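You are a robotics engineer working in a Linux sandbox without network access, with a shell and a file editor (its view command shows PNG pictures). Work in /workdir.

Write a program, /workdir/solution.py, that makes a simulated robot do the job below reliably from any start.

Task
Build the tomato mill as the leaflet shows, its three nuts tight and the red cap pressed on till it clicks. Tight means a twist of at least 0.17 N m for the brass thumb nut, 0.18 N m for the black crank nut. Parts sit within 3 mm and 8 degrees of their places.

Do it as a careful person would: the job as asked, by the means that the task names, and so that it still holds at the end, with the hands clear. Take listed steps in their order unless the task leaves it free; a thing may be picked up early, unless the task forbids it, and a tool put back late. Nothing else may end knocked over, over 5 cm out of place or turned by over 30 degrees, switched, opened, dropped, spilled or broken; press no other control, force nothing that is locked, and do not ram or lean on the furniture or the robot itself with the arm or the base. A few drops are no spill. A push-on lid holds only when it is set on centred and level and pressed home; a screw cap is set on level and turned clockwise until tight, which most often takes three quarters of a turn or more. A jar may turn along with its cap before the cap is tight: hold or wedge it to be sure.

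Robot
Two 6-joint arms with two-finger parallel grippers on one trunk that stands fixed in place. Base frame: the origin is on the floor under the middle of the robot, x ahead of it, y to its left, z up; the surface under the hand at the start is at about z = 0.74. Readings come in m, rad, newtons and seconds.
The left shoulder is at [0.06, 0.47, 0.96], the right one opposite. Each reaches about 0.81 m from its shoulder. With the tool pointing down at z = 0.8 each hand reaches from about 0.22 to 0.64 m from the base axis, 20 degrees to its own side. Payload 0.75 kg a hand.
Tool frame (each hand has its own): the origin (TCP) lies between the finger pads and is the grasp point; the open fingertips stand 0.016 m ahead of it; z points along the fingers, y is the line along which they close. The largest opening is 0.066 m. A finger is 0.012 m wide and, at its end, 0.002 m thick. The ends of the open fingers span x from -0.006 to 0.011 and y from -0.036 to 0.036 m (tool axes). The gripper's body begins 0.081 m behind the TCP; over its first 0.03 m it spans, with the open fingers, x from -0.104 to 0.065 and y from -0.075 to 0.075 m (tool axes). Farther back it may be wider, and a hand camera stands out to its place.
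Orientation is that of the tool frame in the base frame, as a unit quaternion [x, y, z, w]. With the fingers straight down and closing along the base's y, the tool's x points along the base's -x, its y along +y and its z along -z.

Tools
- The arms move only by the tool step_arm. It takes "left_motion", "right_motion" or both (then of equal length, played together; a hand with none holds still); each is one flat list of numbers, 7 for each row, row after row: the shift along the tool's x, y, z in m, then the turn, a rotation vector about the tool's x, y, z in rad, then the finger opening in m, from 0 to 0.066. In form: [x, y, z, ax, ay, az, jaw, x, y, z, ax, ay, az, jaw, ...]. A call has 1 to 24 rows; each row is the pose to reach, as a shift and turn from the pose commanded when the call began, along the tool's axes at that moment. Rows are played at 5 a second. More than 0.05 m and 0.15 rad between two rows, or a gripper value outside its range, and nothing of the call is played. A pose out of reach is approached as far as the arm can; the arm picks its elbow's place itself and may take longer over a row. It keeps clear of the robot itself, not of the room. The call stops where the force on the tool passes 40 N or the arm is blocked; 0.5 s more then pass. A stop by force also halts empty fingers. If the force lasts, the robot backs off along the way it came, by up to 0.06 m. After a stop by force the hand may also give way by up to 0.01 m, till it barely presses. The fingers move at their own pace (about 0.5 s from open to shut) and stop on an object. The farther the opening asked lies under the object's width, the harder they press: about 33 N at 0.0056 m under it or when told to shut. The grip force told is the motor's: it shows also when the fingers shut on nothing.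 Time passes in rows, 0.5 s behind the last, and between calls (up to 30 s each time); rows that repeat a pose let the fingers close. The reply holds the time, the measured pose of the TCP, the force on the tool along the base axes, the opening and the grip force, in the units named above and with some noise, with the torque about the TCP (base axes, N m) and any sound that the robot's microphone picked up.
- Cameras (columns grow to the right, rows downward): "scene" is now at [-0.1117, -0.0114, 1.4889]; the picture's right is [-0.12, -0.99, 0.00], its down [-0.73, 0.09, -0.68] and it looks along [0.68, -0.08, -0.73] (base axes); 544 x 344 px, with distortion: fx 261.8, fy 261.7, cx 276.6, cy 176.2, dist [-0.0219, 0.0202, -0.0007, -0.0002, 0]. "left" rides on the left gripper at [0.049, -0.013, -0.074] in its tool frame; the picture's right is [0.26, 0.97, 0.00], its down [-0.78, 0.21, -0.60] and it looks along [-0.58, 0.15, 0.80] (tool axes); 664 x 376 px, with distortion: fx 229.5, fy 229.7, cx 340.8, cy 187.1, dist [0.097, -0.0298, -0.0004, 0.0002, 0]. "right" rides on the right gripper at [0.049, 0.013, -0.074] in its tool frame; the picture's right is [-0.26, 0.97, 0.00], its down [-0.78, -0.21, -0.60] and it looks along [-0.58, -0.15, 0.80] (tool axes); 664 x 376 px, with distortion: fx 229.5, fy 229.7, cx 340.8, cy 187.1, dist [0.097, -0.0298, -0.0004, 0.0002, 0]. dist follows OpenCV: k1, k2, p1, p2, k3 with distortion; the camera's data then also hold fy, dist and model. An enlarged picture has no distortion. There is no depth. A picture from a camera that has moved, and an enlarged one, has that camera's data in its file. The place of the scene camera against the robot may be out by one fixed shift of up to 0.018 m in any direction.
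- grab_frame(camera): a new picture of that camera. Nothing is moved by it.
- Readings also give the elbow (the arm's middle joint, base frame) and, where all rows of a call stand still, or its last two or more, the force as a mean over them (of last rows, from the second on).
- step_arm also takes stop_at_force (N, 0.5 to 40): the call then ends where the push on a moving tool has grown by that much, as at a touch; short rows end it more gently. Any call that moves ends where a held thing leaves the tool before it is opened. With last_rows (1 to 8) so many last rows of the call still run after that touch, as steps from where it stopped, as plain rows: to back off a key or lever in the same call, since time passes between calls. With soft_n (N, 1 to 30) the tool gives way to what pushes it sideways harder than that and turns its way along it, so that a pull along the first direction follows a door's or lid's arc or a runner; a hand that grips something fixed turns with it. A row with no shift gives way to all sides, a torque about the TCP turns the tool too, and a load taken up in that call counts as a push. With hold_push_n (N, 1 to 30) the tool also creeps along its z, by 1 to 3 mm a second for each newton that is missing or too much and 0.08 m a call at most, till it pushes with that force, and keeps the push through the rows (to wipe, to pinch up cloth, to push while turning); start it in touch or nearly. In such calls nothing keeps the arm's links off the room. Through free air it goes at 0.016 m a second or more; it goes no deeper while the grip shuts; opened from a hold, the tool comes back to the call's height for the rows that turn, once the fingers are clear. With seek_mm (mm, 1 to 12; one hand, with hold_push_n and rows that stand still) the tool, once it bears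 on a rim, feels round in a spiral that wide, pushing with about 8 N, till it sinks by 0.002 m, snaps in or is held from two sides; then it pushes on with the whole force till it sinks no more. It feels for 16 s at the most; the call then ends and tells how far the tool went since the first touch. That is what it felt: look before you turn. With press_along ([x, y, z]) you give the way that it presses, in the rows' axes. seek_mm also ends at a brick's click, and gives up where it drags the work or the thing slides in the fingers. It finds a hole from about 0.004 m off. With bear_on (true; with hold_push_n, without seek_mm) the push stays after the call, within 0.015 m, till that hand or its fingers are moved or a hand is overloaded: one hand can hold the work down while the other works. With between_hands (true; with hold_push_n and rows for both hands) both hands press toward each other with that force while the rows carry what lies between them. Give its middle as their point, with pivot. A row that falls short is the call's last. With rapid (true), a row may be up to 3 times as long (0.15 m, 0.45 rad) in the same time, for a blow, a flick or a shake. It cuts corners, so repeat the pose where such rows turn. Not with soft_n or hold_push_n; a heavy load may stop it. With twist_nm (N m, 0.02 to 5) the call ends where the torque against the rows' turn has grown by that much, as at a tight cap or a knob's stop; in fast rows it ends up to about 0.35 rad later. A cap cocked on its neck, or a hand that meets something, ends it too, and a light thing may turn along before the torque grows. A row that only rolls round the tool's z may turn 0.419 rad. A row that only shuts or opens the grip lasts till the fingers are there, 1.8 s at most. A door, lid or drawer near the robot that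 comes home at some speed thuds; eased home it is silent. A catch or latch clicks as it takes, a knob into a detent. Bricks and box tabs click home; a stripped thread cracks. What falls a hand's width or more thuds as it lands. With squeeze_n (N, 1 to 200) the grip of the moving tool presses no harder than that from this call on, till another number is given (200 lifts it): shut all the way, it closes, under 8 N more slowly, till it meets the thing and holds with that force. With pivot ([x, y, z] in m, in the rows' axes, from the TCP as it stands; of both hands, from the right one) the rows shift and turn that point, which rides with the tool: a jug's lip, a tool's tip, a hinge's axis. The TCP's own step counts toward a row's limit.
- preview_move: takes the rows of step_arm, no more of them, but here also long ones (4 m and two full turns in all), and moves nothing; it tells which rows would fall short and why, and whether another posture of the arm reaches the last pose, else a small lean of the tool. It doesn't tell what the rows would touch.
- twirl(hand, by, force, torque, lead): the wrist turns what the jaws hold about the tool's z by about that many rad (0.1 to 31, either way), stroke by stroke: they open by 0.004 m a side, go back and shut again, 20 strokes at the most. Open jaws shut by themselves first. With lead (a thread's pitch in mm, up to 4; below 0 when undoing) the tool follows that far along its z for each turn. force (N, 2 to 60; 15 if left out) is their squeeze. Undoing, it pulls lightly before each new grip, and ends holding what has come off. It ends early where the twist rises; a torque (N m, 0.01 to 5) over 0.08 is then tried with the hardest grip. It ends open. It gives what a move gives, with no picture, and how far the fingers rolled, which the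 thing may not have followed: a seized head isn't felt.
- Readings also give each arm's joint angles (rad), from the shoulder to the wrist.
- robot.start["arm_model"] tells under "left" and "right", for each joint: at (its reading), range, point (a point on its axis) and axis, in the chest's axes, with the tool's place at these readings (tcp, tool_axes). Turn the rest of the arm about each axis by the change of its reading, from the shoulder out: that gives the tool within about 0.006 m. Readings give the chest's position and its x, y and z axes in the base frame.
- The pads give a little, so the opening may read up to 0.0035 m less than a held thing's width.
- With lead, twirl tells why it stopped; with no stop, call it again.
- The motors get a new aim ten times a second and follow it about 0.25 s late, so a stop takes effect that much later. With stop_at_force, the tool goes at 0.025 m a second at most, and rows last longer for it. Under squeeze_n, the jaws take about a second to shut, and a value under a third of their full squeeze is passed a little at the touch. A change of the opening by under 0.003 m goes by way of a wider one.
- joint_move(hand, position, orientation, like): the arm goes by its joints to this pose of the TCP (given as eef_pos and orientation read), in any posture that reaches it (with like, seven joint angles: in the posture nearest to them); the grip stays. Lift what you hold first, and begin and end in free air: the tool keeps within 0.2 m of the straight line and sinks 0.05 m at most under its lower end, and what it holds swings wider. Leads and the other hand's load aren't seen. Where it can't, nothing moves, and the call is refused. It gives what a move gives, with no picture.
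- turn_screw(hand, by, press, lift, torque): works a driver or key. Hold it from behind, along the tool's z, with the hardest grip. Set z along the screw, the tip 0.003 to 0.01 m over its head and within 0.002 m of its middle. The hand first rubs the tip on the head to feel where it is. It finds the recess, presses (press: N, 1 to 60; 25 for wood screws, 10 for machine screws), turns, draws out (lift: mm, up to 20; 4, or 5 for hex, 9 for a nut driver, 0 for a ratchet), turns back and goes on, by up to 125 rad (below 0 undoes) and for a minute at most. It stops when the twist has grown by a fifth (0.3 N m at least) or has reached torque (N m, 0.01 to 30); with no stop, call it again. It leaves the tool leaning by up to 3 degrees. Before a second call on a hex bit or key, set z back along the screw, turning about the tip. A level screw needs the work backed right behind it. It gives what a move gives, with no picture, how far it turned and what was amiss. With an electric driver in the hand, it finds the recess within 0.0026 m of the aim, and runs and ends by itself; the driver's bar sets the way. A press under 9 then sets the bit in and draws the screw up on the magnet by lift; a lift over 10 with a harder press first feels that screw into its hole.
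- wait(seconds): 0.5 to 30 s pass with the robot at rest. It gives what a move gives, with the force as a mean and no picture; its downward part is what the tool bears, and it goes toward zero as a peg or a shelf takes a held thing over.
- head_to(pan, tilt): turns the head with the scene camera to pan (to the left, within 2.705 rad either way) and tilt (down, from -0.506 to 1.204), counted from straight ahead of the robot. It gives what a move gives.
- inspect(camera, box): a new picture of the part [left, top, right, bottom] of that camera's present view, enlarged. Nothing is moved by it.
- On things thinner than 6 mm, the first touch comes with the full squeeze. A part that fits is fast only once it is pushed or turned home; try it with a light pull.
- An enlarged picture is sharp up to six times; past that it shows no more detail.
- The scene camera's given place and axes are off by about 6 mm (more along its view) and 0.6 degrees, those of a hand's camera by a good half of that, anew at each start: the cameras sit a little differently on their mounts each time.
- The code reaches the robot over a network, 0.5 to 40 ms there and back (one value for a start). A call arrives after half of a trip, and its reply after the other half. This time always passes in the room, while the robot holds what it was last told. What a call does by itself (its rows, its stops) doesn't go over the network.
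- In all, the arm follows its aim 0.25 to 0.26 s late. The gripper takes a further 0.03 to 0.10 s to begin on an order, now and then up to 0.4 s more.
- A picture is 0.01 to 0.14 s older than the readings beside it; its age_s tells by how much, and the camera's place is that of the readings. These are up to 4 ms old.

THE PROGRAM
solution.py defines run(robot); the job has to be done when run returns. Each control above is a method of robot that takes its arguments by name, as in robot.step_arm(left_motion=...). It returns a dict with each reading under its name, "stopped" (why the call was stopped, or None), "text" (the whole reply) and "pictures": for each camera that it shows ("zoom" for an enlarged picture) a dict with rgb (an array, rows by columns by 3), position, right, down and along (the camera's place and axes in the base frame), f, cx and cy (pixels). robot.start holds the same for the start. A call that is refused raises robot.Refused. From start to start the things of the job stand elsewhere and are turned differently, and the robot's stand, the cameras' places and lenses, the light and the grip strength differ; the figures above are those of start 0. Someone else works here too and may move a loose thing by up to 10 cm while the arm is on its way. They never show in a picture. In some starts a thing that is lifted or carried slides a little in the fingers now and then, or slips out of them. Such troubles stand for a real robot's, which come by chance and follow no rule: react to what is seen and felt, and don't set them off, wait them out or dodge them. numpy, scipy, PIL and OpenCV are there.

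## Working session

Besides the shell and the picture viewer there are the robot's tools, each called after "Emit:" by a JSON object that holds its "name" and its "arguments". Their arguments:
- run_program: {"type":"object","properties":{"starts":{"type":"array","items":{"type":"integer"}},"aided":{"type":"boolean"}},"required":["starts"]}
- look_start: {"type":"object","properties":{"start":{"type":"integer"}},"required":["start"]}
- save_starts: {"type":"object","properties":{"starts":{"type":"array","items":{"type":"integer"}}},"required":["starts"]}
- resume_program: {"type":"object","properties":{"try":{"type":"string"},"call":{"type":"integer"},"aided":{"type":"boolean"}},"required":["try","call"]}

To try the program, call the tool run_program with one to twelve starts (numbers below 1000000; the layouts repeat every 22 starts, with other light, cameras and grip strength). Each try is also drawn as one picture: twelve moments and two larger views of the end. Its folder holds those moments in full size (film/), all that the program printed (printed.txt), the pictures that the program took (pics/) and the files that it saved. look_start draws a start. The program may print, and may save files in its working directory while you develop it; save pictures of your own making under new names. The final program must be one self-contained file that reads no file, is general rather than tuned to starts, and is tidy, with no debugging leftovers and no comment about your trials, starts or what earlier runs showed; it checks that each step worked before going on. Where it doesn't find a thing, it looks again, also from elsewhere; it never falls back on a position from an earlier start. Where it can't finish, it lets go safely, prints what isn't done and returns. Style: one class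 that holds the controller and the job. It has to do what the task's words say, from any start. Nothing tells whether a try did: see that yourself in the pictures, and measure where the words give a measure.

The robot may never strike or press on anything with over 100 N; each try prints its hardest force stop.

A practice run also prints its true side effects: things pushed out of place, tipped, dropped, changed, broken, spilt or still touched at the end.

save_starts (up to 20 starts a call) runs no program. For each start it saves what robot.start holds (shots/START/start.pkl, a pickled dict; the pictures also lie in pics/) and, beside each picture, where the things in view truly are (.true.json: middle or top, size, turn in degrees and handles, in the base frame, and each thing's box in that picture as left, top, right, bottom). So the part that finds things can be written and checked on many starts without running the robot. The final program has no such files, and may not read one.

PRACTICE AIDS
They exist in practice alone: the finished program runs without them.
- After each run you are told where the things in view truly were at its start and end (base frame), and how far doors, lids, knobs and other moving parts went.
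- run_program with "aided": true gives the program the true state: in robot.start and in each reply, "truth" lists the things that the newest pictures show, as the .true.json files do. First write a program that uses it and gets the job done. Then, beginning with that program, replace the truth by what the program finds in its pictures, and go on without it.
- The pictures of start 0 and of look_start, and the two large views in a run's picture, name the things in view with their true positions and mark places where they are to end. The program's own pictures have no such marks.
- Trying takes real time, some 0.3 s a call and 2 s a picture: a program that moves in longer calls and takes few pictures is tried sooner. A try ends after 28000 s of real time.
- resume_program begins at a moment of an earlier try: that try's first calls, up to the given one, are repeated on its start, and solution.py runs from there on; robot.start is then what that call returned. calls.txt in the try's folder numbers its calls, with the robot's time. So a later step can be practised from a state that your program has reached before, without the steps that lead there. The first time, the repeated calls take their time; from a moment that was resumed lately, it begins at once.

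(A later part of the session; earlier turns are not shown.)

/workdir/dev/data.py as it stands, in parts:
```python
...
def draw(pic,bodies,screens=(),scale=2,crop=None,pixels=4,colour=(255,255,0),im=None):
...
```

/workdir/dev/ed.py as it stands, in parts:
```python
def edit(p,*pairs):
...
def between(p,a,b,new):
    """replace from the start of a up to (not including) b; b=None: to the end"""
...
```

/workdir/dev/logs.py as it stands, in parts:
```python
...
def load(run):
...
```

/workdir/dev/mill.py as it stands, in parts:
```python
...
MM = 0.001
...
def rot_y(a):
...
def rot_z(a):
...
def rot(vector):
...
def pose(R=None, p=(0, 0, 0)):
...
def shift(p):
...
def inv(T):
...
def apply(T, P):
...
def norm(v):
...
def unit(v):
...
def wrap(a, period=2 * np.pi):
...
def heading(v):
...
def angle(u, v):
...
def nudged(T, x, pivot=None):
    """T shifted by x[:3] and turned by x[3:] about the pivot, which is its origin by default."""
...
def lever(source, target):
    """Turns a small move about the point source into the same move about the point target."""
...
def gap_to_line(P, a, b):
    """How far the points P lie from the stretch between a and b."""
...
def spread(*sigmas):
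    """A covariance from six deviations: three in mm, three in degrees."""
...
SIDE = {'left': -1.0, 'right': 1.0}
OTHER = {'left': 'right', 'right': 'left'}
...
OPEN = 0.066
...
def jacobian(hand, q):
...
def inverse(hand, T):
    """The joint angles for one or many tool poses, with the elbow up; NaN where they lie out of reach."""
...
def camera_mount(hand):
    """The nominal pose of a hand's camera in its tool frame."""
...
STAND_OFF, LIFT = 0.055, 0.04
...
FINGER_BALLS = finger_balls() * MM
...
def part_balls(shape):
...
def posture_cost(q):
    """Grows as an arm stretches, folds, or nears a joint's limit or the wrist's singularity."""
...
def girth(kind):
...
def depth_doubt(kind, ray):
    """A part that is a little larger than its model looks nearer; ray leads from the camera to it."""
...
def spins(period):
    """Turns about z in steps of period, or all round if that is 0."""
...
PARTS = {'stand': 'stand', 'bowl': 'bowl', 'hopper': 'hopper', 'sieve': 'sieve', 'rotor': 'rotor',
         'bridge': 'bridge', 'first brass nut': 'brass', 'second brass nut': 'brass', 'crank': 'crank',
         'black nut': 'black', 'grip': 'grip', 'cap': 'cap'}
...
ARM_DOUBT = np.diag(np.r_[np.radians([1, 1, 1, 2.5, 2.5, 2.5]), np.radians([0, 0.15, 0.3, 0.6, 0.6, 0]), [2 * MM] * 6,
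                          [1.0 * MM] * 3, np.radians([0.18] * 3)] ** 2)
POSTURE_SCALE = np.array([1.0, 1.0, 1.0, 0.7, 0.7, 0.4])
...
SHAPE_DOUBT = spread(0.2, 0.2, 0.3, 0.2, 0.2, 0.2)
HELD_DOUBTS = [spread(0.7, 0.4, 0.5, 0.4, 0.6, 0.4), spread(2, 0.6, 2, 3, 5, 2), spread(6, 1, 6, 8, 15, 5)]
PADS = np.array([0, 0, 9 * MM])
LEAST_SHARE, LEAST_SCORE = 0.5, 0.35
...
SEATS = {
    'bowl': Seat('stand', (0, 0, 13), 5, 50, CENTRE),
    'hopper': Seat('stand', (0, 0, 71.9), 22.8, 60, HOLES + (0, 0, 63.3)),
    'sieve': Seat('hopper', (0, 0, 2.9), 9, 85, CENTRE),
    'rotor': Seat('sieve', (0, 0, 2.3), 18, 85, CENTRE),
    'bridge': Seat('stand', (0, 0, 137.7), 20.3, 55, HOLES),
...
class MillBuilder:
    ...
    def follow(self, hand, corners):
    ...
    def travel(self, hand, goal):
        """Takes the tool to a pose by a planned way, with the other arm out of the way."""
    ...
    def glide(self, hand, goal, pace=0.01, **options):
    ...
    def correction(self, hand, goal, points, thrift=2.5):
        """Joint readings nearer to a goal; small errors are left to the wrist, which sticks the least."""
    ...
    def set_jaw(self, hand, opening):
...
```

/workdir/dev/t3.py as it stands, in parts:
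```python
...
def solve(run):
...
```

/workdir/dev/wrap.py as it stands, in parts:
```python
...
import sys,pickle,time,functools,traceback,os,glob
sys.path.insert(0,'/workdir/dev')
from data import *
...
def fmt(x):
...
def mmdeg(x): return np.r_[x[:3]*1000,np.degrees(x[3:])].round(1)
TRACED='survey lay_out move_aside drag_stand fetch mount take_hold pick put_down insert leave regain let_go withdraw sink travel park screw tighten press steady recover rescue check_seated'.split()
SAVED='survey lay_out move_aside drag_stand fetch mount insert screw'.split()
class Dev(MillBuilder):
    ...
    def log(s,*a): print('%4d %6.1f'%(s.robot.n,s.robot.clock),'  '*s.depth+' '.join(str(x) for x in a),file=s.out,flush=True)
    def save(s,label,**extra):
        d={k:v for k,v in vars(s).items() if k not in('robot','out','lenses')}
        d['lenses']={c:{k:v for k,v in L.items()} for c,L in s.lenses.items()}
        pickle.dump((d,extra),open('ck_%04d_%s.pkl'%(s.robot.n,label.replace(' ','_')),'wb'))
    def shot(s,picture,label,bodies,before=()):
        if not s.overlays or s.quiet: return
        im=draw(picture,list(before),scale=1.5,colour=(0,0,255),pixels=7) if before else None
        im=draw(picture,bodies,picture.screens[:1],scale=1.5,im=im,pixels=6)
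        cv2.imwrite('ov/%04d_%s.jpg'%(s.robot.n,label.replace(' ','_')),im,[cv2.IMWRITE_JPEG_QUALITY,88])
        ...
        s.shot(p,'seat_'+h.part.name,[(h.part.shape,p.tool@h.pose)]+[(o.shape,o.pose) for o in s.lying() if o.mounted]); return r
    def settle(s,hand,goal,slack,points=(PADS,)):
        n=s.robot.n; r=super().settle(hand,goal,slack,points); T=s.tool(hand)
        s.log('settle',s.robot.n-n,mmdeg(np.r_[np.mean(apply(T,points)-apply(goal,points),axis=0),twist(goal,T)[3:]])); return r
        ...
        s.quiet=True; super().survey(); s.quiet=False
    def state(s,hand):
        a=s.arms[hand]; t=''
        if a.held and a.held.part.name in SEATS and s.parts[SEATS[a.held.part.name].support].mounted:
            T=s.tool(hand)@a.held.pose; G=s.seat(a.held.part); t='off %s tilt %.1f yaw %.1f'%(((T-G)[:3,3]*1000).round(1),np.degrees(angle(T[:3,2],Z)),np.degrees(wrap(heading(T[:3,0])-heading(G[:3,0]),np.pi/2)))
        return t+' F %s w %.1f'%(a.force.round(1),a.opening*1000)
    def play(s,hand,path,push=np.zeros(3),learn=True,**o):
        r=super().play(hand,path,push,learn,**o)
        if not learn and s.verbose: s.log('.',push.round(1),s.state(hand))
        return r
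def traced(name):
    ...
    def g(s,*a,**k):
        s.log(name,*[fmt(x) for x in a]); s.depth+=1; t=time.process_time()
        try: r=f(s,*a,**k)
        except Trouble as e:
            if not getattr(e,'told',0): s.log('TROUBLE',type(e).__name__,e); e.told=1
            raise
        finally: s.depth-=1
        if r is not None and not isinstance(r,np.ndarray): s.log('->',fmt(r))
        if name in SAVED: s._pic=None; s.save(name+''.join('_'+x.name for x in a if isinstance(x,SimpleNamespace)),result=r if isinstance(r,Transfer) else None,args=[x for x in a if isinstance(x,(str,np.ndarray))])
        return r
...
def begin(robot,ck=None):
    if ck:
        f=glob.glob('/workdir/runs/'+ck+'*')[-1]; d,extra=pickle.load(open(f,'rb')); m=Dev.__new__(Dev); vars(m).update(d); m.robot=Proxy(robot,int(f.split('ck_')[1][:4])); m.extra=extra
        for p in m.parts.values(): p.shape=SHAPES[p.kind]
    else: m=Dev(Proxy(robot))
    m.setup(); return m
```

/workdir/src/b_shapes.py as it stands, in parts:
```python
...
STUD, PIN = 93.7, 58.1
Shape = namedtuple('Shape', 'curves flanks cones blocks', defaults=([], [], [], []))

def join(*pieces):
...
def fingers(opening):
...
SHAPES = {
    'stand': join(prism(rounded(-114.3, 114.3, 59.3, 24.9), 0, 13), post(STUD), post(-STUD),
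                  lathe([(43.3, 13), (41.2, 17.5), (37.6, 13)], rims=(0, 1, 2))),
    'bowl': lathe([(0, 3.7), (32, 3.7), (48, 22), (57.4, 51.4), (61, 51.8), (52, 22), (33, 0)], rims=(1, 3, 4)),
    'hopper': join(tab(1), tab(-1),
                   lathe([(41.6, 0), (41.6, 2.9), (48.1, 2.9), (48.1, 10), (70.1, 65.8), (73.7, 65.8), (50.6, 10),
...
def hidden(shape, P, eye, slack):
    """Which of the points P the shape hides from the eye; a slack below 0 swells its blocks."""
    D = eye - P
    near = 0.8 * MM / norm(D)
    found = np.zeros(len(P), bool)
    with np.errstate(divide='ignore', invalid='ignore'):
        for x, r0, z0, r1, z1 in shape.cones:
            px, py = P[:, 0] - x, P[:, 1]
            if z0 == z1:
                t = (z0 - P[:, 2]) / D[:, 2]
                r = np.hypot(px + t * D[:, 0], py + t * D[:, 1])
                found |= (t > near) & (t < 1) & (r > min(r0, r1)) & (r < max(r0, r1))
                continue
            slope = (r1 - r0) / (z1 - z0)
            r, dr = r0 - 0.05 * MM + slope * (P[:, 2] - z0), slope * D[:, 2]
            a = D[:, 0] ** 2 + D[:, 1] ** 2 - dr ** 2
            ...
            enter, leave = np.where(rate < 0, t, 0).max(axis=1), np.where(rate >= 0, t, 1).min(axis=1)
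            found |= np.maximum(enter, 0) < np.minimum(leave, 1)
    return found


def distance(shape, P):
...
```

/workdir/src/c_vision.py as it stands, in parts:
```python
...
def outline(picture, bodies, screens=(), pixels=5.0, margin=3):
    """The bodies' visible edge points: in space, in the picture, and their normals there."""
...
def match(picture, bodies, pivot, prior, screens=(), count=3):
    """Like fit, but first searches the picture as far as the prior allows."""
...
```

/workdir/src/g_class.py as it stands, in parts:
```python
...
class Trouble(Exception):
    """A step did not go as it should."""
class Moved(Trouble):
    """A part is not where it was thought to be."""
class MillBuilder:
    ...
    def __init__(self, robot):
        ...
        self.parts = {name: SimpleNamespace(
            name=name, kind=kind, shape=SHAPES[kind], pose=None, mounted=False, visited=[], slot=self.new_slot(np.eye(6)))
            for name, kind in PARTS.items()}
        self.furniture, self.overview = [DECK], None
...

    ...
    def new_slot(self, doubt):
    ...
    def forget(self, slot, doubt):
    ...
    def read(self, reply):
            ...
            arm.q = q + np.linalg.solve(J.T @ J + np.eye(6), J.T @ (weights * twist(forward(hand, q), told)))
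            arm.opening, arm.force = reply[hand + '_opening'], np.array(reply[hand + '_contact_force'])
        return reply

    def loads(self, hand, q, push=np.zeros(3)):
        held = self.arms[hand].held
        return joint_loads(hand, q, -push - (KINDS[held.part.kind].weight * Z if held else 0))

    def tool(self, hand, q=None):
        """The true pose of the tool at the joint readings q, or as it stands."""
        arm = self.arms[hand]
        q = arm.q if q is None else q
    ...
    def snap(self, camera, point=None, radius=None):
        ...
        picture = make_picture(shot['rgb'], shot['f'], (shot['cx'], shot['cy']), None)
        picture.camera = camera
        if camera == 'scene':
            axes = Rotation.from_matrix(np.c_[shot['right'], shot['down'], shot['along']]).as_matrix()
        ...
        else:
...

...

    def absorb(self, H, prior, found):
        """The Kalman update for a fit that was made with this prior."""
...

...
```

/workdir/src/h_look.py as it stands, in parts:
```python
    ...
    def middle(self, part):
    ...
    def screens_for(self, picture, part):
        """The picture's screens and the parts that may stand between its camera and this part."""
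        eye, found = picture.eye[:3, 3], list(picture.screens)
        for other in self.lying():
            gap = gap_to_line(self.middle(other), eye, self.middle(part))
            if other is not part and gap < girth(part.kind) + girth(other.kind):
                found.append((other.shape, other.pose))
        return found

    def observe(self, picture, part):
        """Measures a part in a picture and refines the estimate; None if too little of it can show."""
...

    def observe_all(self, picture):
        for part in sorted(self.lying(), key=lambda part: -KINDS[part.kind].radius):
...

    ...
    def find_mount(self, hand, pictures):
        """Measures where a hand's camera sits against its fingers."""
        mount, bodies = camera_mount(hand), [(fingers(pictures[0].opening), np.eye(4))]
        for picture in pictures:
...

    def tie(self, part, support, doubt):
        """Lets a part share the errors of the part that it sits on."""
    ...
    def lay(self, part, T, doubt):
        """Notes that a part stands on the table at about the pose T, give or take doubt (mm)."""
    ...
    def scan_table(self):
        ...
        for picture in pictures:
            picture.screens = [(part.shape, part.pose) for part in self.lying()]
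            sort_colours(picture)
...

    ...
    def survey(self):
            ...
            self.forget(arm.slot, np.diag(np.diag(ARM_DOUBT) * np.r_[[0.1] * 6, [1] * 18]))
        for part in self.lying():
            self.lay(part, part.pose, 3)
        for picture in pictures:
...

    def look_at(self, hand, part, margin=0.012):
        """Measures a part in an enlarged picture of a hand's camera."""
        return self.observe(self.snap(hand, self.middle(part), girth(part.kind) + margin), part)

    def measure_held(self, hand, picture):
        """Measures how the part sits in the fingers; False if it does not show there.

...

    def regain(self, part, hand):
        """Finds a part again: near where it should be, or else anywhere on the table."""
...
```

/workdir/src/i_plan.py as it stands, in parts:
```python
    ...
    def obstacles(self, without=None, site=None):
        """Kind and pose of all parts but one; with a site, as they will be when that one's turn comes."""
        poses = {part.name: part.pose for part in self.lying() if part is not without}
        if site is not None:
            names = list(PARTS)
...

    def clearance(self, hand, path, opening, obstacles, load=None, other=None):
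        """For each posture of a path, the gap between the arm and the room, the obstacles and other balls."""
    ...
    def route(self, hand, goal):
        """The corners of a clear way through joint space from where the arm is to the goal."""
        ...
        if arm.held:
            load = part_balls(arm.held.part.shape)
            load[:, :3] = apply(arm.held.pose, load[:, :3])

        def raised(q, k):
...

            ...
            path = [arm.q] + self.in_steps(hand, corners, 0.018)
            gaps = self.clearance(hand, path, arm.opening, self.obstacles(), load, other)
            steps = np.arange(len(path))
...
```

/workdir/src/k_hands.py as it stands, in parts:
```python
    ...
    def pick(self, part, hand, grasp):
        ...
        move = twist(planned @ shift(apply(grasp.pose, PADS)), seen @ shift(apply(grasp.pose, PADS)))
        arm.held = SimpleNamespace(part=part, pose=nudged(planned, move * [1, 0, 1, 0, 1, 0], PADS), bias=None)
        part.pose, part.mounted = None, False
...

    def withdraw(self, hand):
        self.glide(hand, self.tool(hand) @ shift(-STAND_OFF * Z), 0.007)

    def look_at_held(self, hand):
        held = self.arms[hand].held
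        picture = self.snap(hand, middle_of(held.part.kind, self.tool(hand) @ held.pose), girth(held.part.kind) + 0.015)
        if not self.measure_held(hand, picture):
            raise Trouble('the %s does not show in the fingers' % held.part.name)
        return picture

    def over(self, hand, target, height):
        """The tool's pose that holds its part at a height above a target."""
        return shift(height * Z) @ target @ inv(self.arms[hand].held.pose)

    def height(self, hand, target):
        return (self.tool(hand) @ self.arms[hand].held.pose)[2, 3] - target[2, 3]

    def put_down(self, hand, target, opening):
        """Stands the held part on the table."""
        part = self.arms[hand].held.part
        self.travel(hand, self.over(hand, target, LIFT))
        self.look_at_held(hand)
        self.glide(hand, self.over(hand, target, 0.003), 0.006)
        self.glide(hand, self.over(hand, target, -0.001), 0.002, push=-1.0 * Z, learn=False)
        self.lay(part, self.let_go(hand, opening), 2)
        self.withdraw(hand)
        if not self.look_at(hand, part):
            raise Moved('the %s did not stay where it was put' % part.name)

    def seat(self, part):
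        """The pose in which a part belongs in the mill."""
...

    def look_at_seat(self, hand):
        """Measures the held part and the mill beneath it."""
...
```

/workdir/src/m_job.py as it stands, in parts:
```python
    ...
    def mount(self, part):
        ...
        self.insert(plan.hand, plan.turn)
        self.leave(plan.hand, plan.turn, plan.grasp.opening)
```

View /workdir/v/a.png

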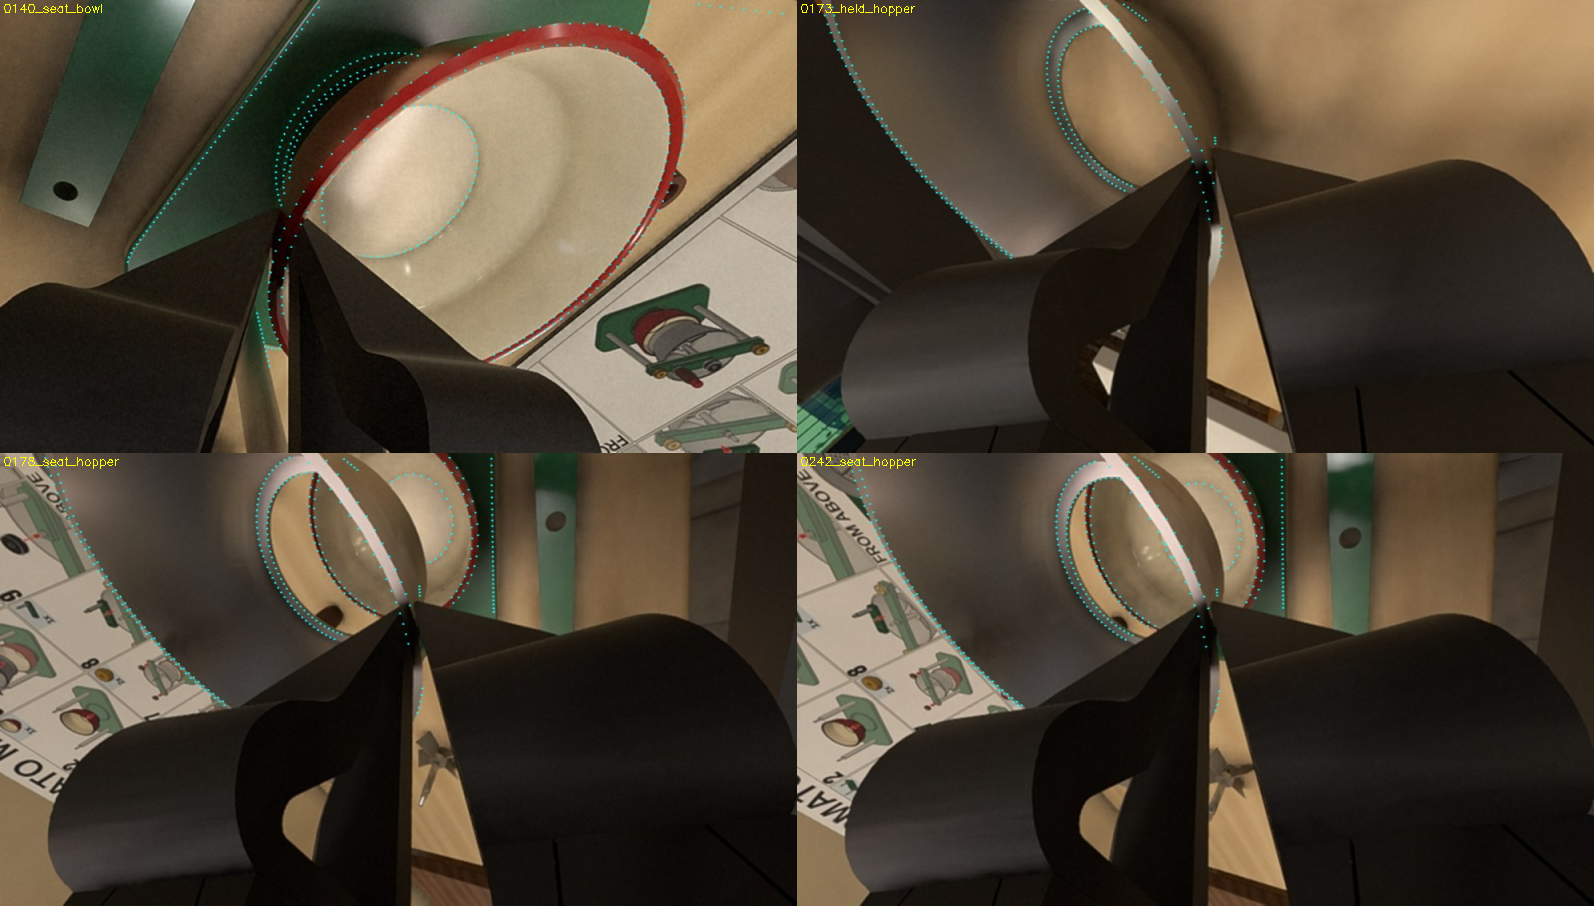

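```bash
cd /workdir; cp -r src /tmp/src_bak1; cat > /tmp/e.py <<'EOF'
import sys; sys.path.insert(0,'/workdir/dev')
from ed import *
edit('b_shapes.py',"'curves flanks cones blocks', defaults=([], [], [], []))","'curves flanks cones blocks balls', defaults=([], [], [], [], []))",
"""            found |= np.maximum(enter, 0) < np.minimum(leave, 1)
""","""            found |= np.maximum(enter, 0) < np.minimum(leave, 1)
    for balls in shape.balls:
        found |= np.any(gap_to_line(balls[:, None, :3], P, eye) < balls[:, 3:], axis=0)
""")
edit('g_class.py',
"""            name=name, kind=kind, shape=SHAPES[kind], pose=None, mounted=False, visited=[], slot=self.new_slot(np.eye(6)))
            for name, kind in PARTS.items()}""",
"""            name=name, kind=kind, shape=SHAPES[kind], pose=None, slot=self.new_slot(np.eye(6)),
            hand=None, in_hand=None, mounted=False, visited=[])
            for name, kind in PARTS.items()}""",
"""np.array(reply[hand + '_contact_force'])
        return reply
""","""np.array(reply[hand + '_contact_force'])
        self.carry()
        return reply

    def carry(self):
        \"\"\"Lets the held parts follow their hands.\"\"\"
        for hand, arm in self.arms.items():
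            if arm.held:
                arm.held.pose = self.tool(hand) @ arm.held.in_hand
""",
"KINDS[held.part.kind].weight","KINDS[held.kind].weight")
between('g_class.py',"        picture.camera = camera\n","    def absorb(self",'''        picture.camera, picture.arms = camera, {hand: (arm.q, arm.opening) for hand, arm in self.arms.items()}
        if camera == 'scene':
            axes = Rotation.from_matrix(np.c_[shot['right'], shot['down'], shot['along']]).as_matrix()
            self.head.pose = picture.told = pose(axes, shot['position'])
        return self.placed(picture)

    def placed(self, picture):
        """Gives a picture its camera's pose and its screens as they are estimated now."""
        picture.screens = []
        for hand, (q, opening) in picture.arms.items():
            picture.screens.append((fingers(opening), self.tool(hand, q)))
            if hand == picture.camera:
                picture.eye = self.tool(hand, q) @ self.arms[hand].mount
            else:
                picture.screens.append((Shape(balls=[self.balls(hand, q, opening)[2 * len(FINGER_BALLS):]]), np.eye(4)))
        if picture.camera == 'scene':
            picture.eye = nudged(picture.told, self.head.error)
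        return picture

    def arm_columns(self, hand, q, pivot):
        """How each error of an arm moves its tool about the pivot."""
        # What the model of the arm leaves unexplained holds only near the posture in which it was seen.
        arm = self.arms[hand]
        local, kept = slice(arm.slot.stop - 6, arm.slot.stop), np.exp(-norm((q - arm.looked_from) * POSTURE_SCALE))
        arm.looked_from = q
        arm.error[-6:] *= kept
        self.covariance[local] *= kept
        self.covariance[:, local] *= kept
        self.covariance[local, local] += (1 - kept ** 2) * ARM_DOUBT[-6:, -6:]
        self.carry()
        T, J = self.tool(hand, q), jacobian(hand, q + arm.error[:6])
        return lever(T[:3, 3], pivot) @ np.c_[J, J * self.loads(hand, q), np.eye(6, 3), np.eye(6, 3) @ T[:3, :3], np.eye(6)]

    def sensitivity(self, picture, pivot, part=None):
        """How each error of the estimate moves a part, about the pivot, against a picture's camera.

        A held part's own error is a move about the pads, in the tool's axes."""
        H = np.zeros((6, len(self.covariance)))
        if part and part.hand:
            H[:, self.arms[part.hand].slot] = self.arm_columns(part.hand, picture.arms[part.hand][0], pivot)
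            T = self.tool(part.hand)
            H[:, part.slot] = lever(apply(T, PADS), pivot) @ np.kron(np.eye(2), T[:3, :3])
        elif part:
            H[:, part.slot] = lever(part.pose[:3, 3], pivot)
        if picture.camera == 'scene':
            H[:, self.head.slot] = -lever(picture.eye[:3, 3], pivot)
        else:
            H[:, self.arms[picture.camera].slot] -= self.arm_columns(picture.camera, picture.arms[picture.camera][0], pivot)
            self.placed(picture)
        return H

''')
between('g_class.py',"        for part in self.lying():\n            part.pose = nudged",None,'''        for part in self.parts.values():
            if part.hand:
                part.in_hand = nudged(part.in_hand, change[part.slot], PADS)
            elif part.pose is not None:
                part.pose = nudged(part.pose, change[part.slot])
        self.carry()

    def lying(self):
        """The parts whose place is known and that no hand holds."""
        return [part for part in self.parts.values() if part.pose is not None and not part.hand]

''')
edit('h_look.py',"""        for other in self.lying():
            gap = gap_to_line(self.middle(other), eye, self.middle(part))
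            if other is not part and gap < girth(part.kind) + girth(other.kind):
                found.append((other.shape, other.pose))
""","""        for other in self.parts.values():
            if other is not part and other.pose is not None and gap_to_line(
                    self.middle(other), eye, self.middle(part)) < girth(part.kind) + girth(other.kind):
                found.append((other.shape, other.pose))
""",
"bodies = camera_mount(hand), [(fingers(pictures[0].opening), np.eye(4))]","bodies = camera_mount(hand), [(fingers(self.arms[hand].opening), np.eye(4))]",
"            picture.screens = [(part.shape, part.pose) for part in self.lying()]","            picture.screens += [(part.shape, part.pose) for part in self.lying()]",
'''    def look_at(self, hand, part, margin=0.012):
        """Measures a part in an enlarged picture of a hand's camera."""
        return self.observe(self.snap(hand, self.middle(part), girth(part.kind) + margin), part)
''','''    def close_up(self, hand, part, margin=0.012):
        return self.snap(hand, self.middle(part), girth(part.kind) + margin)

    def look_at(self, hand, part, margin=0.012):
        """Measures a part in an enlarged picture of a hand's camera."""
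        return self.observe(self.close_up(hand, part, margin), part)
''')
between('h_look.py','    def observe(self','    def observe_all','''    def observe(self, picture, part, slips=(0,)):
        """Measures a part in a picture and refines the estimate; None if too little of it can show.

        slips: covariances, from the likeliest on, of what may have happened to the part unseen."""
        pivot = self.middle(part)
        H = self.sensitivity(picture, pivot, part)
        bodies, screens = [(part.shape, part.pose)], self.screens_for(picture, part)
        shown = len(outline(picture, bodies, screens)[0])
        if shown < max(10, 0.25 * len(outline(picture, bodies, margin=-2000)[0])) and shown < 60:
            return None
        prior = H @ self.covariance @ H.T + SHAPE_DOUBT + depth_doubt(part.kind, pivot - picture.eye[:3, 3])
        priors = [prior + H[:, part.slot] @ (slip + np.zeros((6, 6))) @ H[:, part.slot].T for slip in slips]
        fits = [match(picture, bodies, pivot, prior, screens) for prior in priors]
        surprise = np.array([found.move @ np.linalg.solve(prior, found.move) for found, prior in zip(fits, priors)])
        i = np.argmax([found.share for found in fits] - 0.003 * surprise - 0.03 * np.arange(len(fits)))
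        if fits[i].share < LEAST_SHARE or surprise[i] > 30:
            return False
        self.covariance[part.slot, part.slot] += slips[i]
        self.absorb(H, priors[i], fits[i])
        return True

''')
between('h_look.py','    def measure_held(self','    def regain(','')
edit('i_plan.py',"""            load = part_balls(arm.held.part.shape)
            load[:, :3] = apply(arm.held.pose, load[:, :3])
""","""            load = part_balls(arm.held.shape)
            load[:, :3] = apply(arm.held.in_hand, load[:, :3])
""",
"""        poses = {part.name: part.pose for part in self.lying() if part is not without}
""","""        poses = {part.name: part.pose for part in self.parts.values() if part is not without and part.pose is not None}
""","self.clearance(hand, path, arm.opening, self.obstacles(), load, other)","self.clearance(hand, path, arm.opening, self.obstacles(arm.held), load, other)")
open('/workdir/src/i_plan.py','a').write('''    def choose_lookout(self, hand, part):
        """A posture from which a free hand's camera sees a part on the mill from the side."""
        worker, sight = OTHER[hand], unit(np.array([-0.32, -0.09 * SIDE[hand], 0.94]))
        aimed = pose(rot(unit(np.cross(sight, Z)) * angle(sight, Z))) @ shift(-self.arms[hand].mount[:3, 3])
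        ways = list(product(np.arange(24) * np.pi / 12, (0.3, 0.45, 0.6), (0.22, 0.27, 0.33)))
        eyes = np.array([shift(self.middle(part)) @ pose(rot_z(bearing) @ rot_y(np.pi / 2 + dip)) @ shift(-far * Z)
                         for bearing, dip, far in ways])
        postures = inverse(hand, eyes[:, None] @ spins(np.pi / 6) @ aimed)
        costs = posture_cost(postures) + np.array([[3 * dip + 10 * far] for _, dip, far in ways])
        other = self.balls(worker, self.arms[worker].q, OPEN)
        best = np.inf, None
        for i in np.argsort(costs.min(axis=1)):
            q, cost = postures[i, costs[i].argmin()], costs[i].min()
            if cost < best[0] and self.clearance(hand, [q], OPEN, self.obstacles(), other=other)[0] > 0.035:
                view = self.placed(SimpleNamespace(camera=worker, arms={worker: (self.arms[worker].q, self.arms[worker].opening)},
                                                   f=400, centre=np.zeros(2), size=np.zeros(2)))
                view.eye = eyes[i]
                shown, whole = (len(outline(view, [(part.shape, part.pose)], screens, margin=-2000)[0])
                                for screens in (self.screens_for(view, part), []))
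                cost += 6 * (1 - shown / max(whole, 1))
                best = (cost, q) if cost < best[0] else best
        return best[1]

''')
between('k_hands.py',"        arm.held = SimpleNamespace(part=part","    def withdraw(",'''        part.hand, part.in_hand, part.mounted = hand, nudged(planned, move * [1, 0, 1, 0, 1, 0], PADS), False
        arm.held = part
        self.forget(part.slot, HELD_DOUBTS[0])
        self.glide(hand, shift(LIFT * Z) @ self.tool(hand), 0.006)
        self.look_at_held(hand)

    def let_go(self, hand, opening):
        arm = self.arms[hand]
        arm.held.hand, arm.held = None, None
        self.set_jaw(hand, opening)

''')
between('k_hands.py',"    def look_at_held(","    def seat(",'''    def look_at_held(self, hand):
        """Measures how the part sits in the fingers; gives the picture."""
        part = self.arms[hand].held
        picture = self.close_up(hand, part)
        if not self.observe(picture, part, HELD_DOUBTS):
            raise Trouble('the %s does not show in the fingers' % part.name)
        return picture

    def over(self, hand, target, height):
        """The tool's pose that holds its part at a height above a target."""
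        return shift(height * Z) @ target @ inv(self.arms[hand].held.in_hand)

    def put_down(self, hand, target, opening):
        """Stands the held part on the table."""
        part = self.arms[hand].held
        self.travel(hand, self.over(hand, target, LIFT))
        self.look_at_held(hand)
        self.glide(hand, self.over(hand, target, 0.003), 0.006)
        self.glide(hand, self.over(hand, target, -0.001), 0.002, push=-1.0 * Z, learn=False)
        self.let_go(hand, opening)
        self.lay(part, part.pose, 2)
        self.withdraw(hand)
        if not self.look_at(hand, part):
            raise Moved('the %s did not stay where it was put' % part.name)

''')
between('k_hands.py',"    def look_at_seat(",None,'''    def observe_mill(self, picture):
        for part in self.lying():
            if part.mounted:
                self.observe(picture, part)

    def look_at_seat(self, hand, whole):
        """Measures the held part and the mill beneath it, from its own hand and from the other one."""
        part, other = self.arms[hand].held, OTHER[hand]
        if whole:
            self.observe_mill(self.snap(hand))
            self.observe_mill(self.snap(other, apply(self.parts['stand'].pose, 0.11 * Z), 0.13))
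        self.observe_mill(self.look_at_held(hand))
        picture = self.close_up(other, part, 0.02)
        self.observe_mill(picture)
        self.observe(picture, part, [0] + HELD_DOUBTS[1:2])

    def height(self, part):
        return (part.pose - self.seat(part))[2, 3]

    def sink(self, hand, goal, points, depth, force):
        """Lowers the held part in small steps to a height, or till it bears with a force; gives its height."""
        part, push = self.arms[hand].held, 0.0
        lowest = self.height(part)
        while self.height(part) > depth and push <= force:
            aim = goal(self.height(part) - 1.5 * MM)
            self.play(hand, [self.correction(hand, aim, points, 0)] * 2, push=-push * Z, learn=False)
            push = push + 0.7 if self.height(part) > lowest - 0.5 * MM else 0.0
            lowest = min(lowest, self.height(part))
        return self.height(part)

    def feel_round(self, hand, points, radius, force):
        """Circles the held part by the wrist in a widening spiral while it bears lightly on a rim."""
        arm, T = self.arms[hand], self.tool(hand)
        J = jacobian(hand, arm.q + arm.error[:6])
        spread_out = len(points) > 1
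        A = (lever(T[:3, 3], apply(T, np.mean(points, axis=0))) @ J)[[0, 1, 5], 3:] * [[1], [1], [0.09 if spread_out else 0.01]]
        path = []
        for t in np.linspace(0, 1, 23):
            move = radius * np.sqrt(t) * np.array([np.cos(19 * t), np.sin(19 * t), 0.6 * spread_out * np.sin(31 * t)])
            path.append(arm.q + np.r_[0, 0, 0, np.linalg.solve(A.T @ A + 1e-5 * np.eye(3), A.T @ move)])
        self.play(hand, path + [path[0]], push=-(force + 2.0) * Z, learn=False)

    def insert(self, hand, turn):
        """Lowers the held part into its seat."""
        part = self.arms[hand].held
        seat = SEATS[part.name]
        entry = seat.entry * MM

        def goal(height):
            return self.over(hand, self.seat(part) @ turn, height)

        self.travel(hand, goal(seat.clear * MM))
        self.follow(OTHER[hand], self.route(OTHER[hand], self.choose_lookout(OTHER[hand], part)))
        self.look_at_seat(hand, True)
        for attempt in range(3):
            self.glide(hand, goal(entry + 0.008), 0.005)
            self.settle(hand, goal(entry + 0.005), 4)
            self.look_at_seat(hand, False)
            points = apply(part.in_hand, np.array(seat.points) * MM)
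            self.settle(hand, goal(entry + 0.002), 2, points)
            for radius in (0, 1.5 * MM, 2.5 * MM):
                if radius:
                    self.feel_round(hand, points, radius, 1.0)
                height = self.sink(hand, goal, points, -0.003, 1.5)
                if height < 0.003 or part.kind in ('brass', 'black', 'cap'):
                    return
        raise Trouble('the %s does not go into its place' % part.name)

    def leave(self, hand, opening):
        """Lets go of a part in its seat and looks whether it sits there."""
        part = self.arms[hand].held
        self.let_go(hand, opening)
        part.pose = pose(rot_z(heading(part.pose[:3, 0])), self.seat(part)[:3, 3])
        self.tie(part, self.parts[SEATS[part.name].support], spread(0.7, 0.7, 1, 0.5, 0.5, 1))
        self.withdraw(hand)
        for side in (hand, OTHER[hand]):
            picture = self.close_up(side, part, 0.02)
            self.observe_mill(picture)
            self.observe(picture, part, [0, spread(2, 2, 4, 3, 3, 5)])
        part.mounted = True

''')
edit('m_job.py',"self.leave(plan.hand, plan.turn, plan.grasp.opening)","self.leave(plan.hand, plan.grasp.opening)")
W='/workdir/dev/wrap.py'
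between(W,"    def shot(s","    def settle(s",'''    def flush(s):
        p=getattr(s,'pending',None); s.pending=None
        if p and s.overlays and not s.quiet and p.tried:
            s.placed(p); im=cv2.resize(p.rgb[:,:,::-1],None,fx=1.5,fy=1.5,interpolation=cv2.INTER_CUBIC)
            for part,ok in p.tried:
                if part.pose is not None: draw(p,[(part.shape,part.pose)],s.screens_for(p,part),scale=1.5,im=im,pixels=6,colour=((0,255,255) if part.hand else (255,255,0)) if ok else (0,0,255))
            cv2.imwrite('ov/%04d_%s.jpg'%(p.n,p.camera),im,[cv2.IMWRITE_JPEG_QUALITY,88])
            s.log('see',p.camera[0],'; '.join(p.notes))
    def snap(s,*a):
        s.flush(); p=super().snap(*a); p.tried=[]; p.notes=[]; p.n=s.robot.n; s.pending=p; return p
    def read(s,reply):
        s.flush(); return super().read(reply)
    def absorb(s,H,prior,found):
        s.found=found; super().absorb(H,prior,found)
    def observe(s,picture,part,*a):
        s.found=None; old=mill.match; got=[]
        def spy(*a,**k): got.append(old(*a,**k)); return got[-1]
        mill.match=spy
        try: r=super().observe(picture,part,*a)
        finally: mill.match=old
        if got and not s.quiet:
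            f=s.found or max(got,key=lambda g:g.share); picture.tried.append((part,r)); mv=mmdeg(f.move)
            picture.notes.append('%s%s%s %.2f/%d %s'%('' if r else 'NO ',part.kind,'*%d'%[g is f for g in got].index(True) if len(got)>1 else '',f.share,f.count,' '.join('%g'%v for v in mv) if np.abs(mv).max()>0.75 else ''))
        return r
''')
between(W,"        if a.held and a.held.part.name","        return t+",'''        if a.held and a.held.name in SEATS and s.parts[SEATS[a.held.name].support].mounted: t=s.offs(a.held)
''')
edit(W,"    def state(s,hand):","""    def offs(s,p):
        T=p.pose; G=s.seat(p); return 'off %s tilt %.1f yaw %.1f'%(((T-G)[:3,3]*1000).round(1),np.degrees(angle(T[:3,2],Z)),np.degrees(wrap(heading(T[:3,0])-heading(G[:3,0]),np.pi/2)))
    def leave(s,hand,*a):
        p=s.arms[hand].held; super().leave(hand,*a); s.flush(); s.log('LEFT',p.name,s.offs(p))
    def state(s,hand):""",
"        s.log(name,*[fmt(x) for x in a]); s.depth+=1","        s.flush(); s.log(name,*[fmt(x) for x in a if name not in('sink','feel_round') or isinstance(x,float)]); s.depth+=1",
"        finally: s.depth-=1","        finally: s.flush(); s.depth-=1",
"let_go withdraw sink travel park screw","sink feel_round screw",
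"if k not in('robot','out','lenses')","if k not in('robot','out','lenses','pending')",
"s.log('.',push.round(1),s.state(hand))","s.log('.','%.1f'%norm(push),s.state(hand))",
"        for p in m.parts.values(): p.shape=SHAPES[p.kind]","        for p in m.parts.values(): p.shape=SHAPES[p.kind]; vars(p).setdefault('hand',None)")
EOF
python /tmp/e.py; ./build.sh
cat > solution.py <<'EOF'
import sys; sys.path.insert(0,'/workdir/dev')
from wrap import *
def run(robot):
    m=begin(robot,'017_start18/ck_0160_mount')
    try:
        for name in ['hopper','sieve','rotor','bridge']: m.mount(m.parts[name])
    except Exception: print(traceback.format_exc()[-300:])
EOF
sed -n '1p;$p' runs/017_start18/calls.txt | cut -c1-150; grep -n "^16[01] " runs/017_start18/calls.txt
cat > lg <<'EOF'
#!/bin/bash
# lg RUN [from] [to]
cat /workdir/runs/$1*/log.txt | awk -v a=${2:-0} -v b=${3:-99999} '$1>=a && $1<=b {$2=""; print}' | cut -c1-${W:-230}
EOF
chmod +x lg
```

```text
1 3.2 s step_arm
258 323.9 s step_arm
160:160 217.9 s inspect
161:161 222.8 s step_arm
```

Emit:
{"name": "resume_program", "arguments": {"try": "017_start18", "call": 160}}

```text
start 18: the program ran to its end; ended at 638 s after 326 calls; force stops 0; side effects: none; picture: runs/018_start18/film.png
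truly, at the start (base frame, m): tomato mill stand middle [0.398, 0.05, 0.819], turned -90.0 degrees; sauce bowl middle [0.282, 0.274, 0.766], turned -172.0 degrees; mill hopper middle [0.328, -0.292, 0.773], turned 112.0 degrees; sieve disc middle [0.301, 0.473, 0.75], turned -121.0 degrees; mill rotor middle [0.463, 0.291, 0.786], turned -88.0 degrees; mill bridge middle [0.26, 0.035, 0.745], turned -100.0 degrees; mill crank middle [0.572, -0.313, 0.767], turned -70.0 degrees; wooden grip middle [0.499, 0.045, 0.758], turned 159.0 degrees; brass thumb nut middle [0.549, 0.252, 0.746], turned 0.0 degrees; brass thumb nut middle [0.492, -0.337, 0.746], turned -158.0 degrees; black crank nut middle [0.532, -0.034, 0.747], turned -3.0 degrees; red grip cap middle [0.513, -0.149, 0.747], turned 146.0 degrees; tomato mill leaflet middle [0.713, -0.067, 0.873], turned -92.0 degrees
truly, at the end (base frame, m): tomato mill stand middle [0.352, -0.004, 0.819], turned -106.0 degrees; sauce bowl middle [0.353, -0.005, 0.78], turned 141.0 degrees; mill hopper middle [0.353, -0.003, 0.845], turned -106.0 degrees; sieve disc middle [0.354, -0.002, 0.825], turned 59.0 degrees; mill rotor middle [0.354, -0.003, 0.865], turned -106.0 degrees; mill bridge middle [0.353, -0.004, 0.883], turned -106.0 degrees; mill crank middle [0.572, -0.313, 0.767], turned -70.0 degrees; wooden grip middle [0.499, 0.045, 0.758], turned 159.0 degrees; brass thumb nut middle [0.549, 0.252, 0.746], turned 0.0 degrees; brass thumb nut middle [0.492, -0.337, 0.746], turned -158.0 degrees; black crank nut middle [0.479, -0.094, 0.747], turned 56.0 degrees; red grip cap middle [0.513, -0.149, 0.747], turned 146.0 degrees; tomato mill leaflet middle [0.713, -0.067, 0.873], turned -92.0 degrees
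```

```bash
cd /workdir; ./lg 018 | grep -v "^[0-9]*  \. " | grep -v "fetch\|take_hold" | head -150; ls runs/018*/*.pkl
```

```text
160  mount hopper
160  pick hopper right G(tilt 0.00)
164  see r hopper 0.86/317 -2.8 0.5 -0.6 0.1 0.1 -0
166  see r hopper 0.84/285
168  see r hopper 0.85/321
169  settle 2 [ 0.2 0.5 0.9 0.1 0. -0.1]
171  settle 1 [-0.1 0.5 -0.3 0.4 -0.1 -0.1]
174  see r hopper*1 0.79/260 -2.6 9 -1.3 -0 -1 -4.7
174  -> T(0.1 right G(tilt 0.00))
174  insert right [0. 0. 0.]
179  see r bowl 1.00/103 1.3 1.8 2.7 0.1 -0.4 0
181  see r hopper*0 0.78/245 -0.2 -0.5 -0.8 0.9 -0.2 -0; bowl 1.00/104
183  see l hopper*1 0.84/480 -0.4 -1.6 -1.6 -0.6 -0 -5.1
183  settle 0 [-0.6 -0.5 0.4 -0.7 -0.5 0.5]
184  see r hopper*0 0.77/257 0.7 2.4 0.6 0.9 -0 0.4; bowl 0.85/100
186  see l hopper*0 0.87/464
188  settle 3 [-0.1 -0.4 0.2 0. -0.4 -0.1]
188  sink -0.0030 1.5000
191  -> 0.0244
191  feel_round 0.0015 1.0000
192  sink -0.0030 1.5000
195  -> 0.0265
195  feel_round 0.0025 1.0000
196  sink -0.0030 1.5000
201  -> 0.0260
202  settle 0 [ 0.2 -1.2 -1.7 -0.4 0.1 -0. ]
203  see r hopper*0 0.76/257 ; bowl 0.83/102
205  see l hopper*0 0.88/456
207  settle 3 [-0.2 0.3 -0.1 0.1 -0. 0.1]
207  sink -0.0030 1.5000
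216  -> 0.0224
216  feel_round 0.0015 1.0000
217  sink -0.0030 1.5000
221  -> 0.0250
221  feel_round 0.0025 1.0000
222  sink -0.0030 1.5000
225  -> 0.0257
229  settle 3 [ 0.9 -1.2 0.6 -0.8 -0.5 0. ]
230  see r hopper*0 0.74/255 ; bowl 0.86/103
232  see l hopper*0 0.86/470
235  settle 4 [ 0.3 0.3 0.3 -0.1 -0.4 -0. ]
235  sink -0.0030 1.5000
256  -> -0.0011
256  leave right 0.0290
259  see r bowl 0.87/70 ; hopper*0 0.83/308 -0.3 1.3 0.8 0.3 0.1 0
260  see l hopper*0 0.89/377 0.2 0.5 0.1 0.1 -0.1 0.8
260  LEFT hopper off [-0.1 1. 0.4] tilt 0.3 yaw 0.8
260  mount sieve
260  pick sieve left G(tilt -0.20)
264  see l sieve 0.94/203 0.9 -0.2 1.1 0.1 -0.1 0
266  see l sieve 0.92/123
268  see l sieve 0.90/241
275  settle 8 [ 0.9 -1.1 -0.7 0. -0.1 -0.1]
279  settle 3 [ 0.3 -0.7 -0.5 0.2 0.1 0. ]
282  see l sieve*0 0.94/212
282  -> T(0.3 left G(tilt -0.20))
282  insert left [0. 0. 0.]
287  see l stand 0.96/55 -0.9 -0.2 -0.5 0.1 -0.1 0.1; hopper 0.91/244 0.9 -0.8 -0.6 -0.4 0.3 -0.4
288  see r stand 0.87/86 ; hopper 0.87/355
289  see l sieve*0 0.92/212 ; hopper 0.88/258
291  see r stand 0.96/73 ; hopper 0.82/338 ; sieve*0 0.94/160
297  settle 6 [ 0.6 0.9 1.2 -0.2 0.8 0.4]
298  see l sieve*0 0.94/212
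300  see r stand 0.88/142 ; hopper 0.78/578 ; sieve*0 0.90/68 0.6 -0.3 1.1 0.1 -0 -0
306  settle 7 [-0.2 0.4 0.6 0.1 0.6 -0.2]
306  sink -0.0030 1.5000
315  -> 0.0039
315  feel_round 0.0015 1.0000
316  sink -0.0030 1.5000
323  -> 0.0004
323  leave left 0.0340
326  see l hopper 0.86/325 0.9 0.5 0.3 -0.2 0 0.1; sieve*0 0.92/202 1 0 0.6 0.5 -0.2 -0.1
327  see r stand 0.91/153 ; hopper 0.80/630 ; sieve*1 0.89/73 1.5 -0.5 0.2 -0 0.4 0.4
327  LEFT sieve off [ 1.9 -0.2 0.2] tilt 0.5 yaw 15.4
327  mount rotor
327  pick rotor left G(tilt 0.30)
333  see l rotor 0.91/320 -0.2 0.6 0.8 0.1 -0.2 1.4
335  see l rotor 0.95/224
337  see l rotor 0.88/357
338  settle 2 [ 0.7 -1. -0.5 -0.6 -0.5 0. ]
341  settle 2 [-0.4 -0.6 0.4 -0.4 0.1 -0.8]
344  see l rotor*0 0.92/302 0.6 0.1 -0 0.3 -0 0.8
344  -> T(0.2 left G(tilt 0.30))
344  insert left [-0. 0. 0.]
348  see l hopper 0.93/170
349  see r hopper 0.82/205 0.9 0.5 0 -0 0 -0.1
350  see l rotor*0 0.88/309 ; hopper 0.93/194
352  see r hopper 0.83/201 ; rotor*0 0.80/241
355  settle 3 [-0.3 1.1 1.1 0.1 0.8 0.3]
356  see l rotor*0 0.89/310 ; stand 0.96/76 -0.8 0.1 -0 -0.2 0.2 0.2; hopper 0.86/280 ; sieve 0.88/69 -2.1 0.4 1.4 -0.1 -0 0.2
358  see r stand 0.91/74 ; hopper 0.78/353 ; rotor*0 0.81/200 -1.1 0.8 0.3 0.1 0.8 -0.1
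360  settle 3 [ 0.1 -0.2 1.1 -0.1 0.3 -0.1]
360  sink -0.0030 1.5000
374  -> 0.0025
374  leave left 0.0288
377  see l stand 0.91/116 ; hopper 0.87/352 ; sieve 0.89/82 -0.9 0.1 1.9 0.3 0 0.6; rotor*0 0.90/317 0.7 0.3 1.3 -0.1 0 -0.4
378  see r stand 0.93/73 ; hopper 0.74/392 ; rotor*1 0.84/155 -0.4 0.1 0.9 1.1 0.7 -0.4
378  LEFT rotor off [-0.2 1. 2.1] tilt 1.4 yaw -0.2
378  mount bridge
378  pick bridge left G(tilt -0.20)
382  see l bridge 1.00/128
384  see l stand 0.98/121 ; bridge 1.00/128
386  see l bridge 1.00/164
386  settle 1 [ 0.8 0.8 0.9 -0.2 0.1 -0.1]
389  settle 2 [ 0.4 0.7 -0.3 0.4 0.1 0.1]
392  see l bridge*0 1.00/159 -0.1 -0.2 0.9 -0.4 -0.3 -0.1
392  -> T(1.5 left G(tilt -0.20))
392  insert left [0. 0. 0.]
396  see l hopper 1.00/122
397  see r hopper 0.84/268 0.1 0.9 -0.2 0 -0.3 0; rotor 0.84/83
398  see l bridge*0 0.95/162 0.3 -0.1 0.9 -0.5 -0.1 0.2; hopper 1.00/135
400  see r hopper 0.84/270 ; rotor 0.82/89 ; bridge*0 0.95/229 -0.6 -1.4 -0.2 1.1 -0.2 -0.5
401  settle 1 [-0.3 -0. -0.7 -0.5 0.3 -0. ]
402  see l bridge*0 0.97/161 ; hopper 0.99/138
404  see r hopper 0.84/293 ; bridge*0 0.90/250 -0.4 -1.1 -0 0.7 -0.1 -0.2
409  settle 6 [-0.7 0.5 0.1 0.2 0.1 -0.1]
409  sink -0.0030 1.5000
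418  -> 0.0129
418  feel_round 0.0015 1.0000
419  sink -0.0030 1.5000
427  -> 0.0113
427  feel_round 0.0025 1.0000
428  sink -0.0030 1.5000
431  -> 0.0113
432  settle 0 [ 0.4 0.9 1. 0.4 -0. -0.3]
433  see l bridge*1 0.99/169 0.4 0.1 4.4 -4 0.7 0.4; hopper 0.99/153
435  see r hopper 0.82/323 ; bridge*1 0.96/251 -0.5 -1.6 0 0.8 0.5 -0.3
435  settle 1 [ 0.4 -0.3 -0.7 -0. -0.2 -0.3]
435  sink -0.0030 1.5000
442  -> 0.0158
442  feel_round 0.0015 1.0000
443  sink -0.0030 1.5000
447  -> 0.0168
447  feel_round 0.0025 1.0000
448  sink -0.0030 1.5000
459  -> 0.0116
461  settle 1 [ 0.5 -0. 2. 0.1 -0.3 -0.2]
462  see l bridge*0 0.99/172 ; hopper 0.99/150
464  see r hopper 0.83/315 ; bridge*0 0.91/261
464  settle 1 [-0.4 0.1 -0.8 0.1 -0.3 0.1]
464  sink -0.0030 1.5000
482  -> 0.0021
482  leave left 0.0420
485  see l hopper 1.00/153 ; rotor 0.91/65 -0.1 -0.8 -0.1 -0 0 -0.4; bridge*0 0.95/115 0.7 0.2 0.8 -0.1 -0.1 0
486  see r hopper 0.82/331 ; rotor 0.77/73 ; bridge*0 1.00/188 -0 -0.7 0.9 -0.3 0.2 -0.1
486  LEFT bridge off [ 0.6 -0. 1.1] tilt 0.3 yaw 0.1
runs/018_start18/ck_0174_fetch_hopper.pkl
runs/018_start18/ck_0256_insert.pkl
runs/018_start18/ck_0260_mount_hopper.pkl
runs/018_start18/ck_0282_fetch_sieve.pkl
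runs/018_start18/ck_0323_insert.pkl
runs/018_start18/ck_0327_mount_sieve.pkl
runs/018_start18/ck_0344_fetch_rotor.pkl
runs/018_start18/ck_0374_insert.pkl
runs/018_start18/ck_0378_mount_rotor.pkl
runs/018_start18/ck_0392_fetch_bridge.pkl
runs/018_start18/ck_0482_insert.pkl
runs/018_start18/ck_0486_mount_bridge.pkl
```

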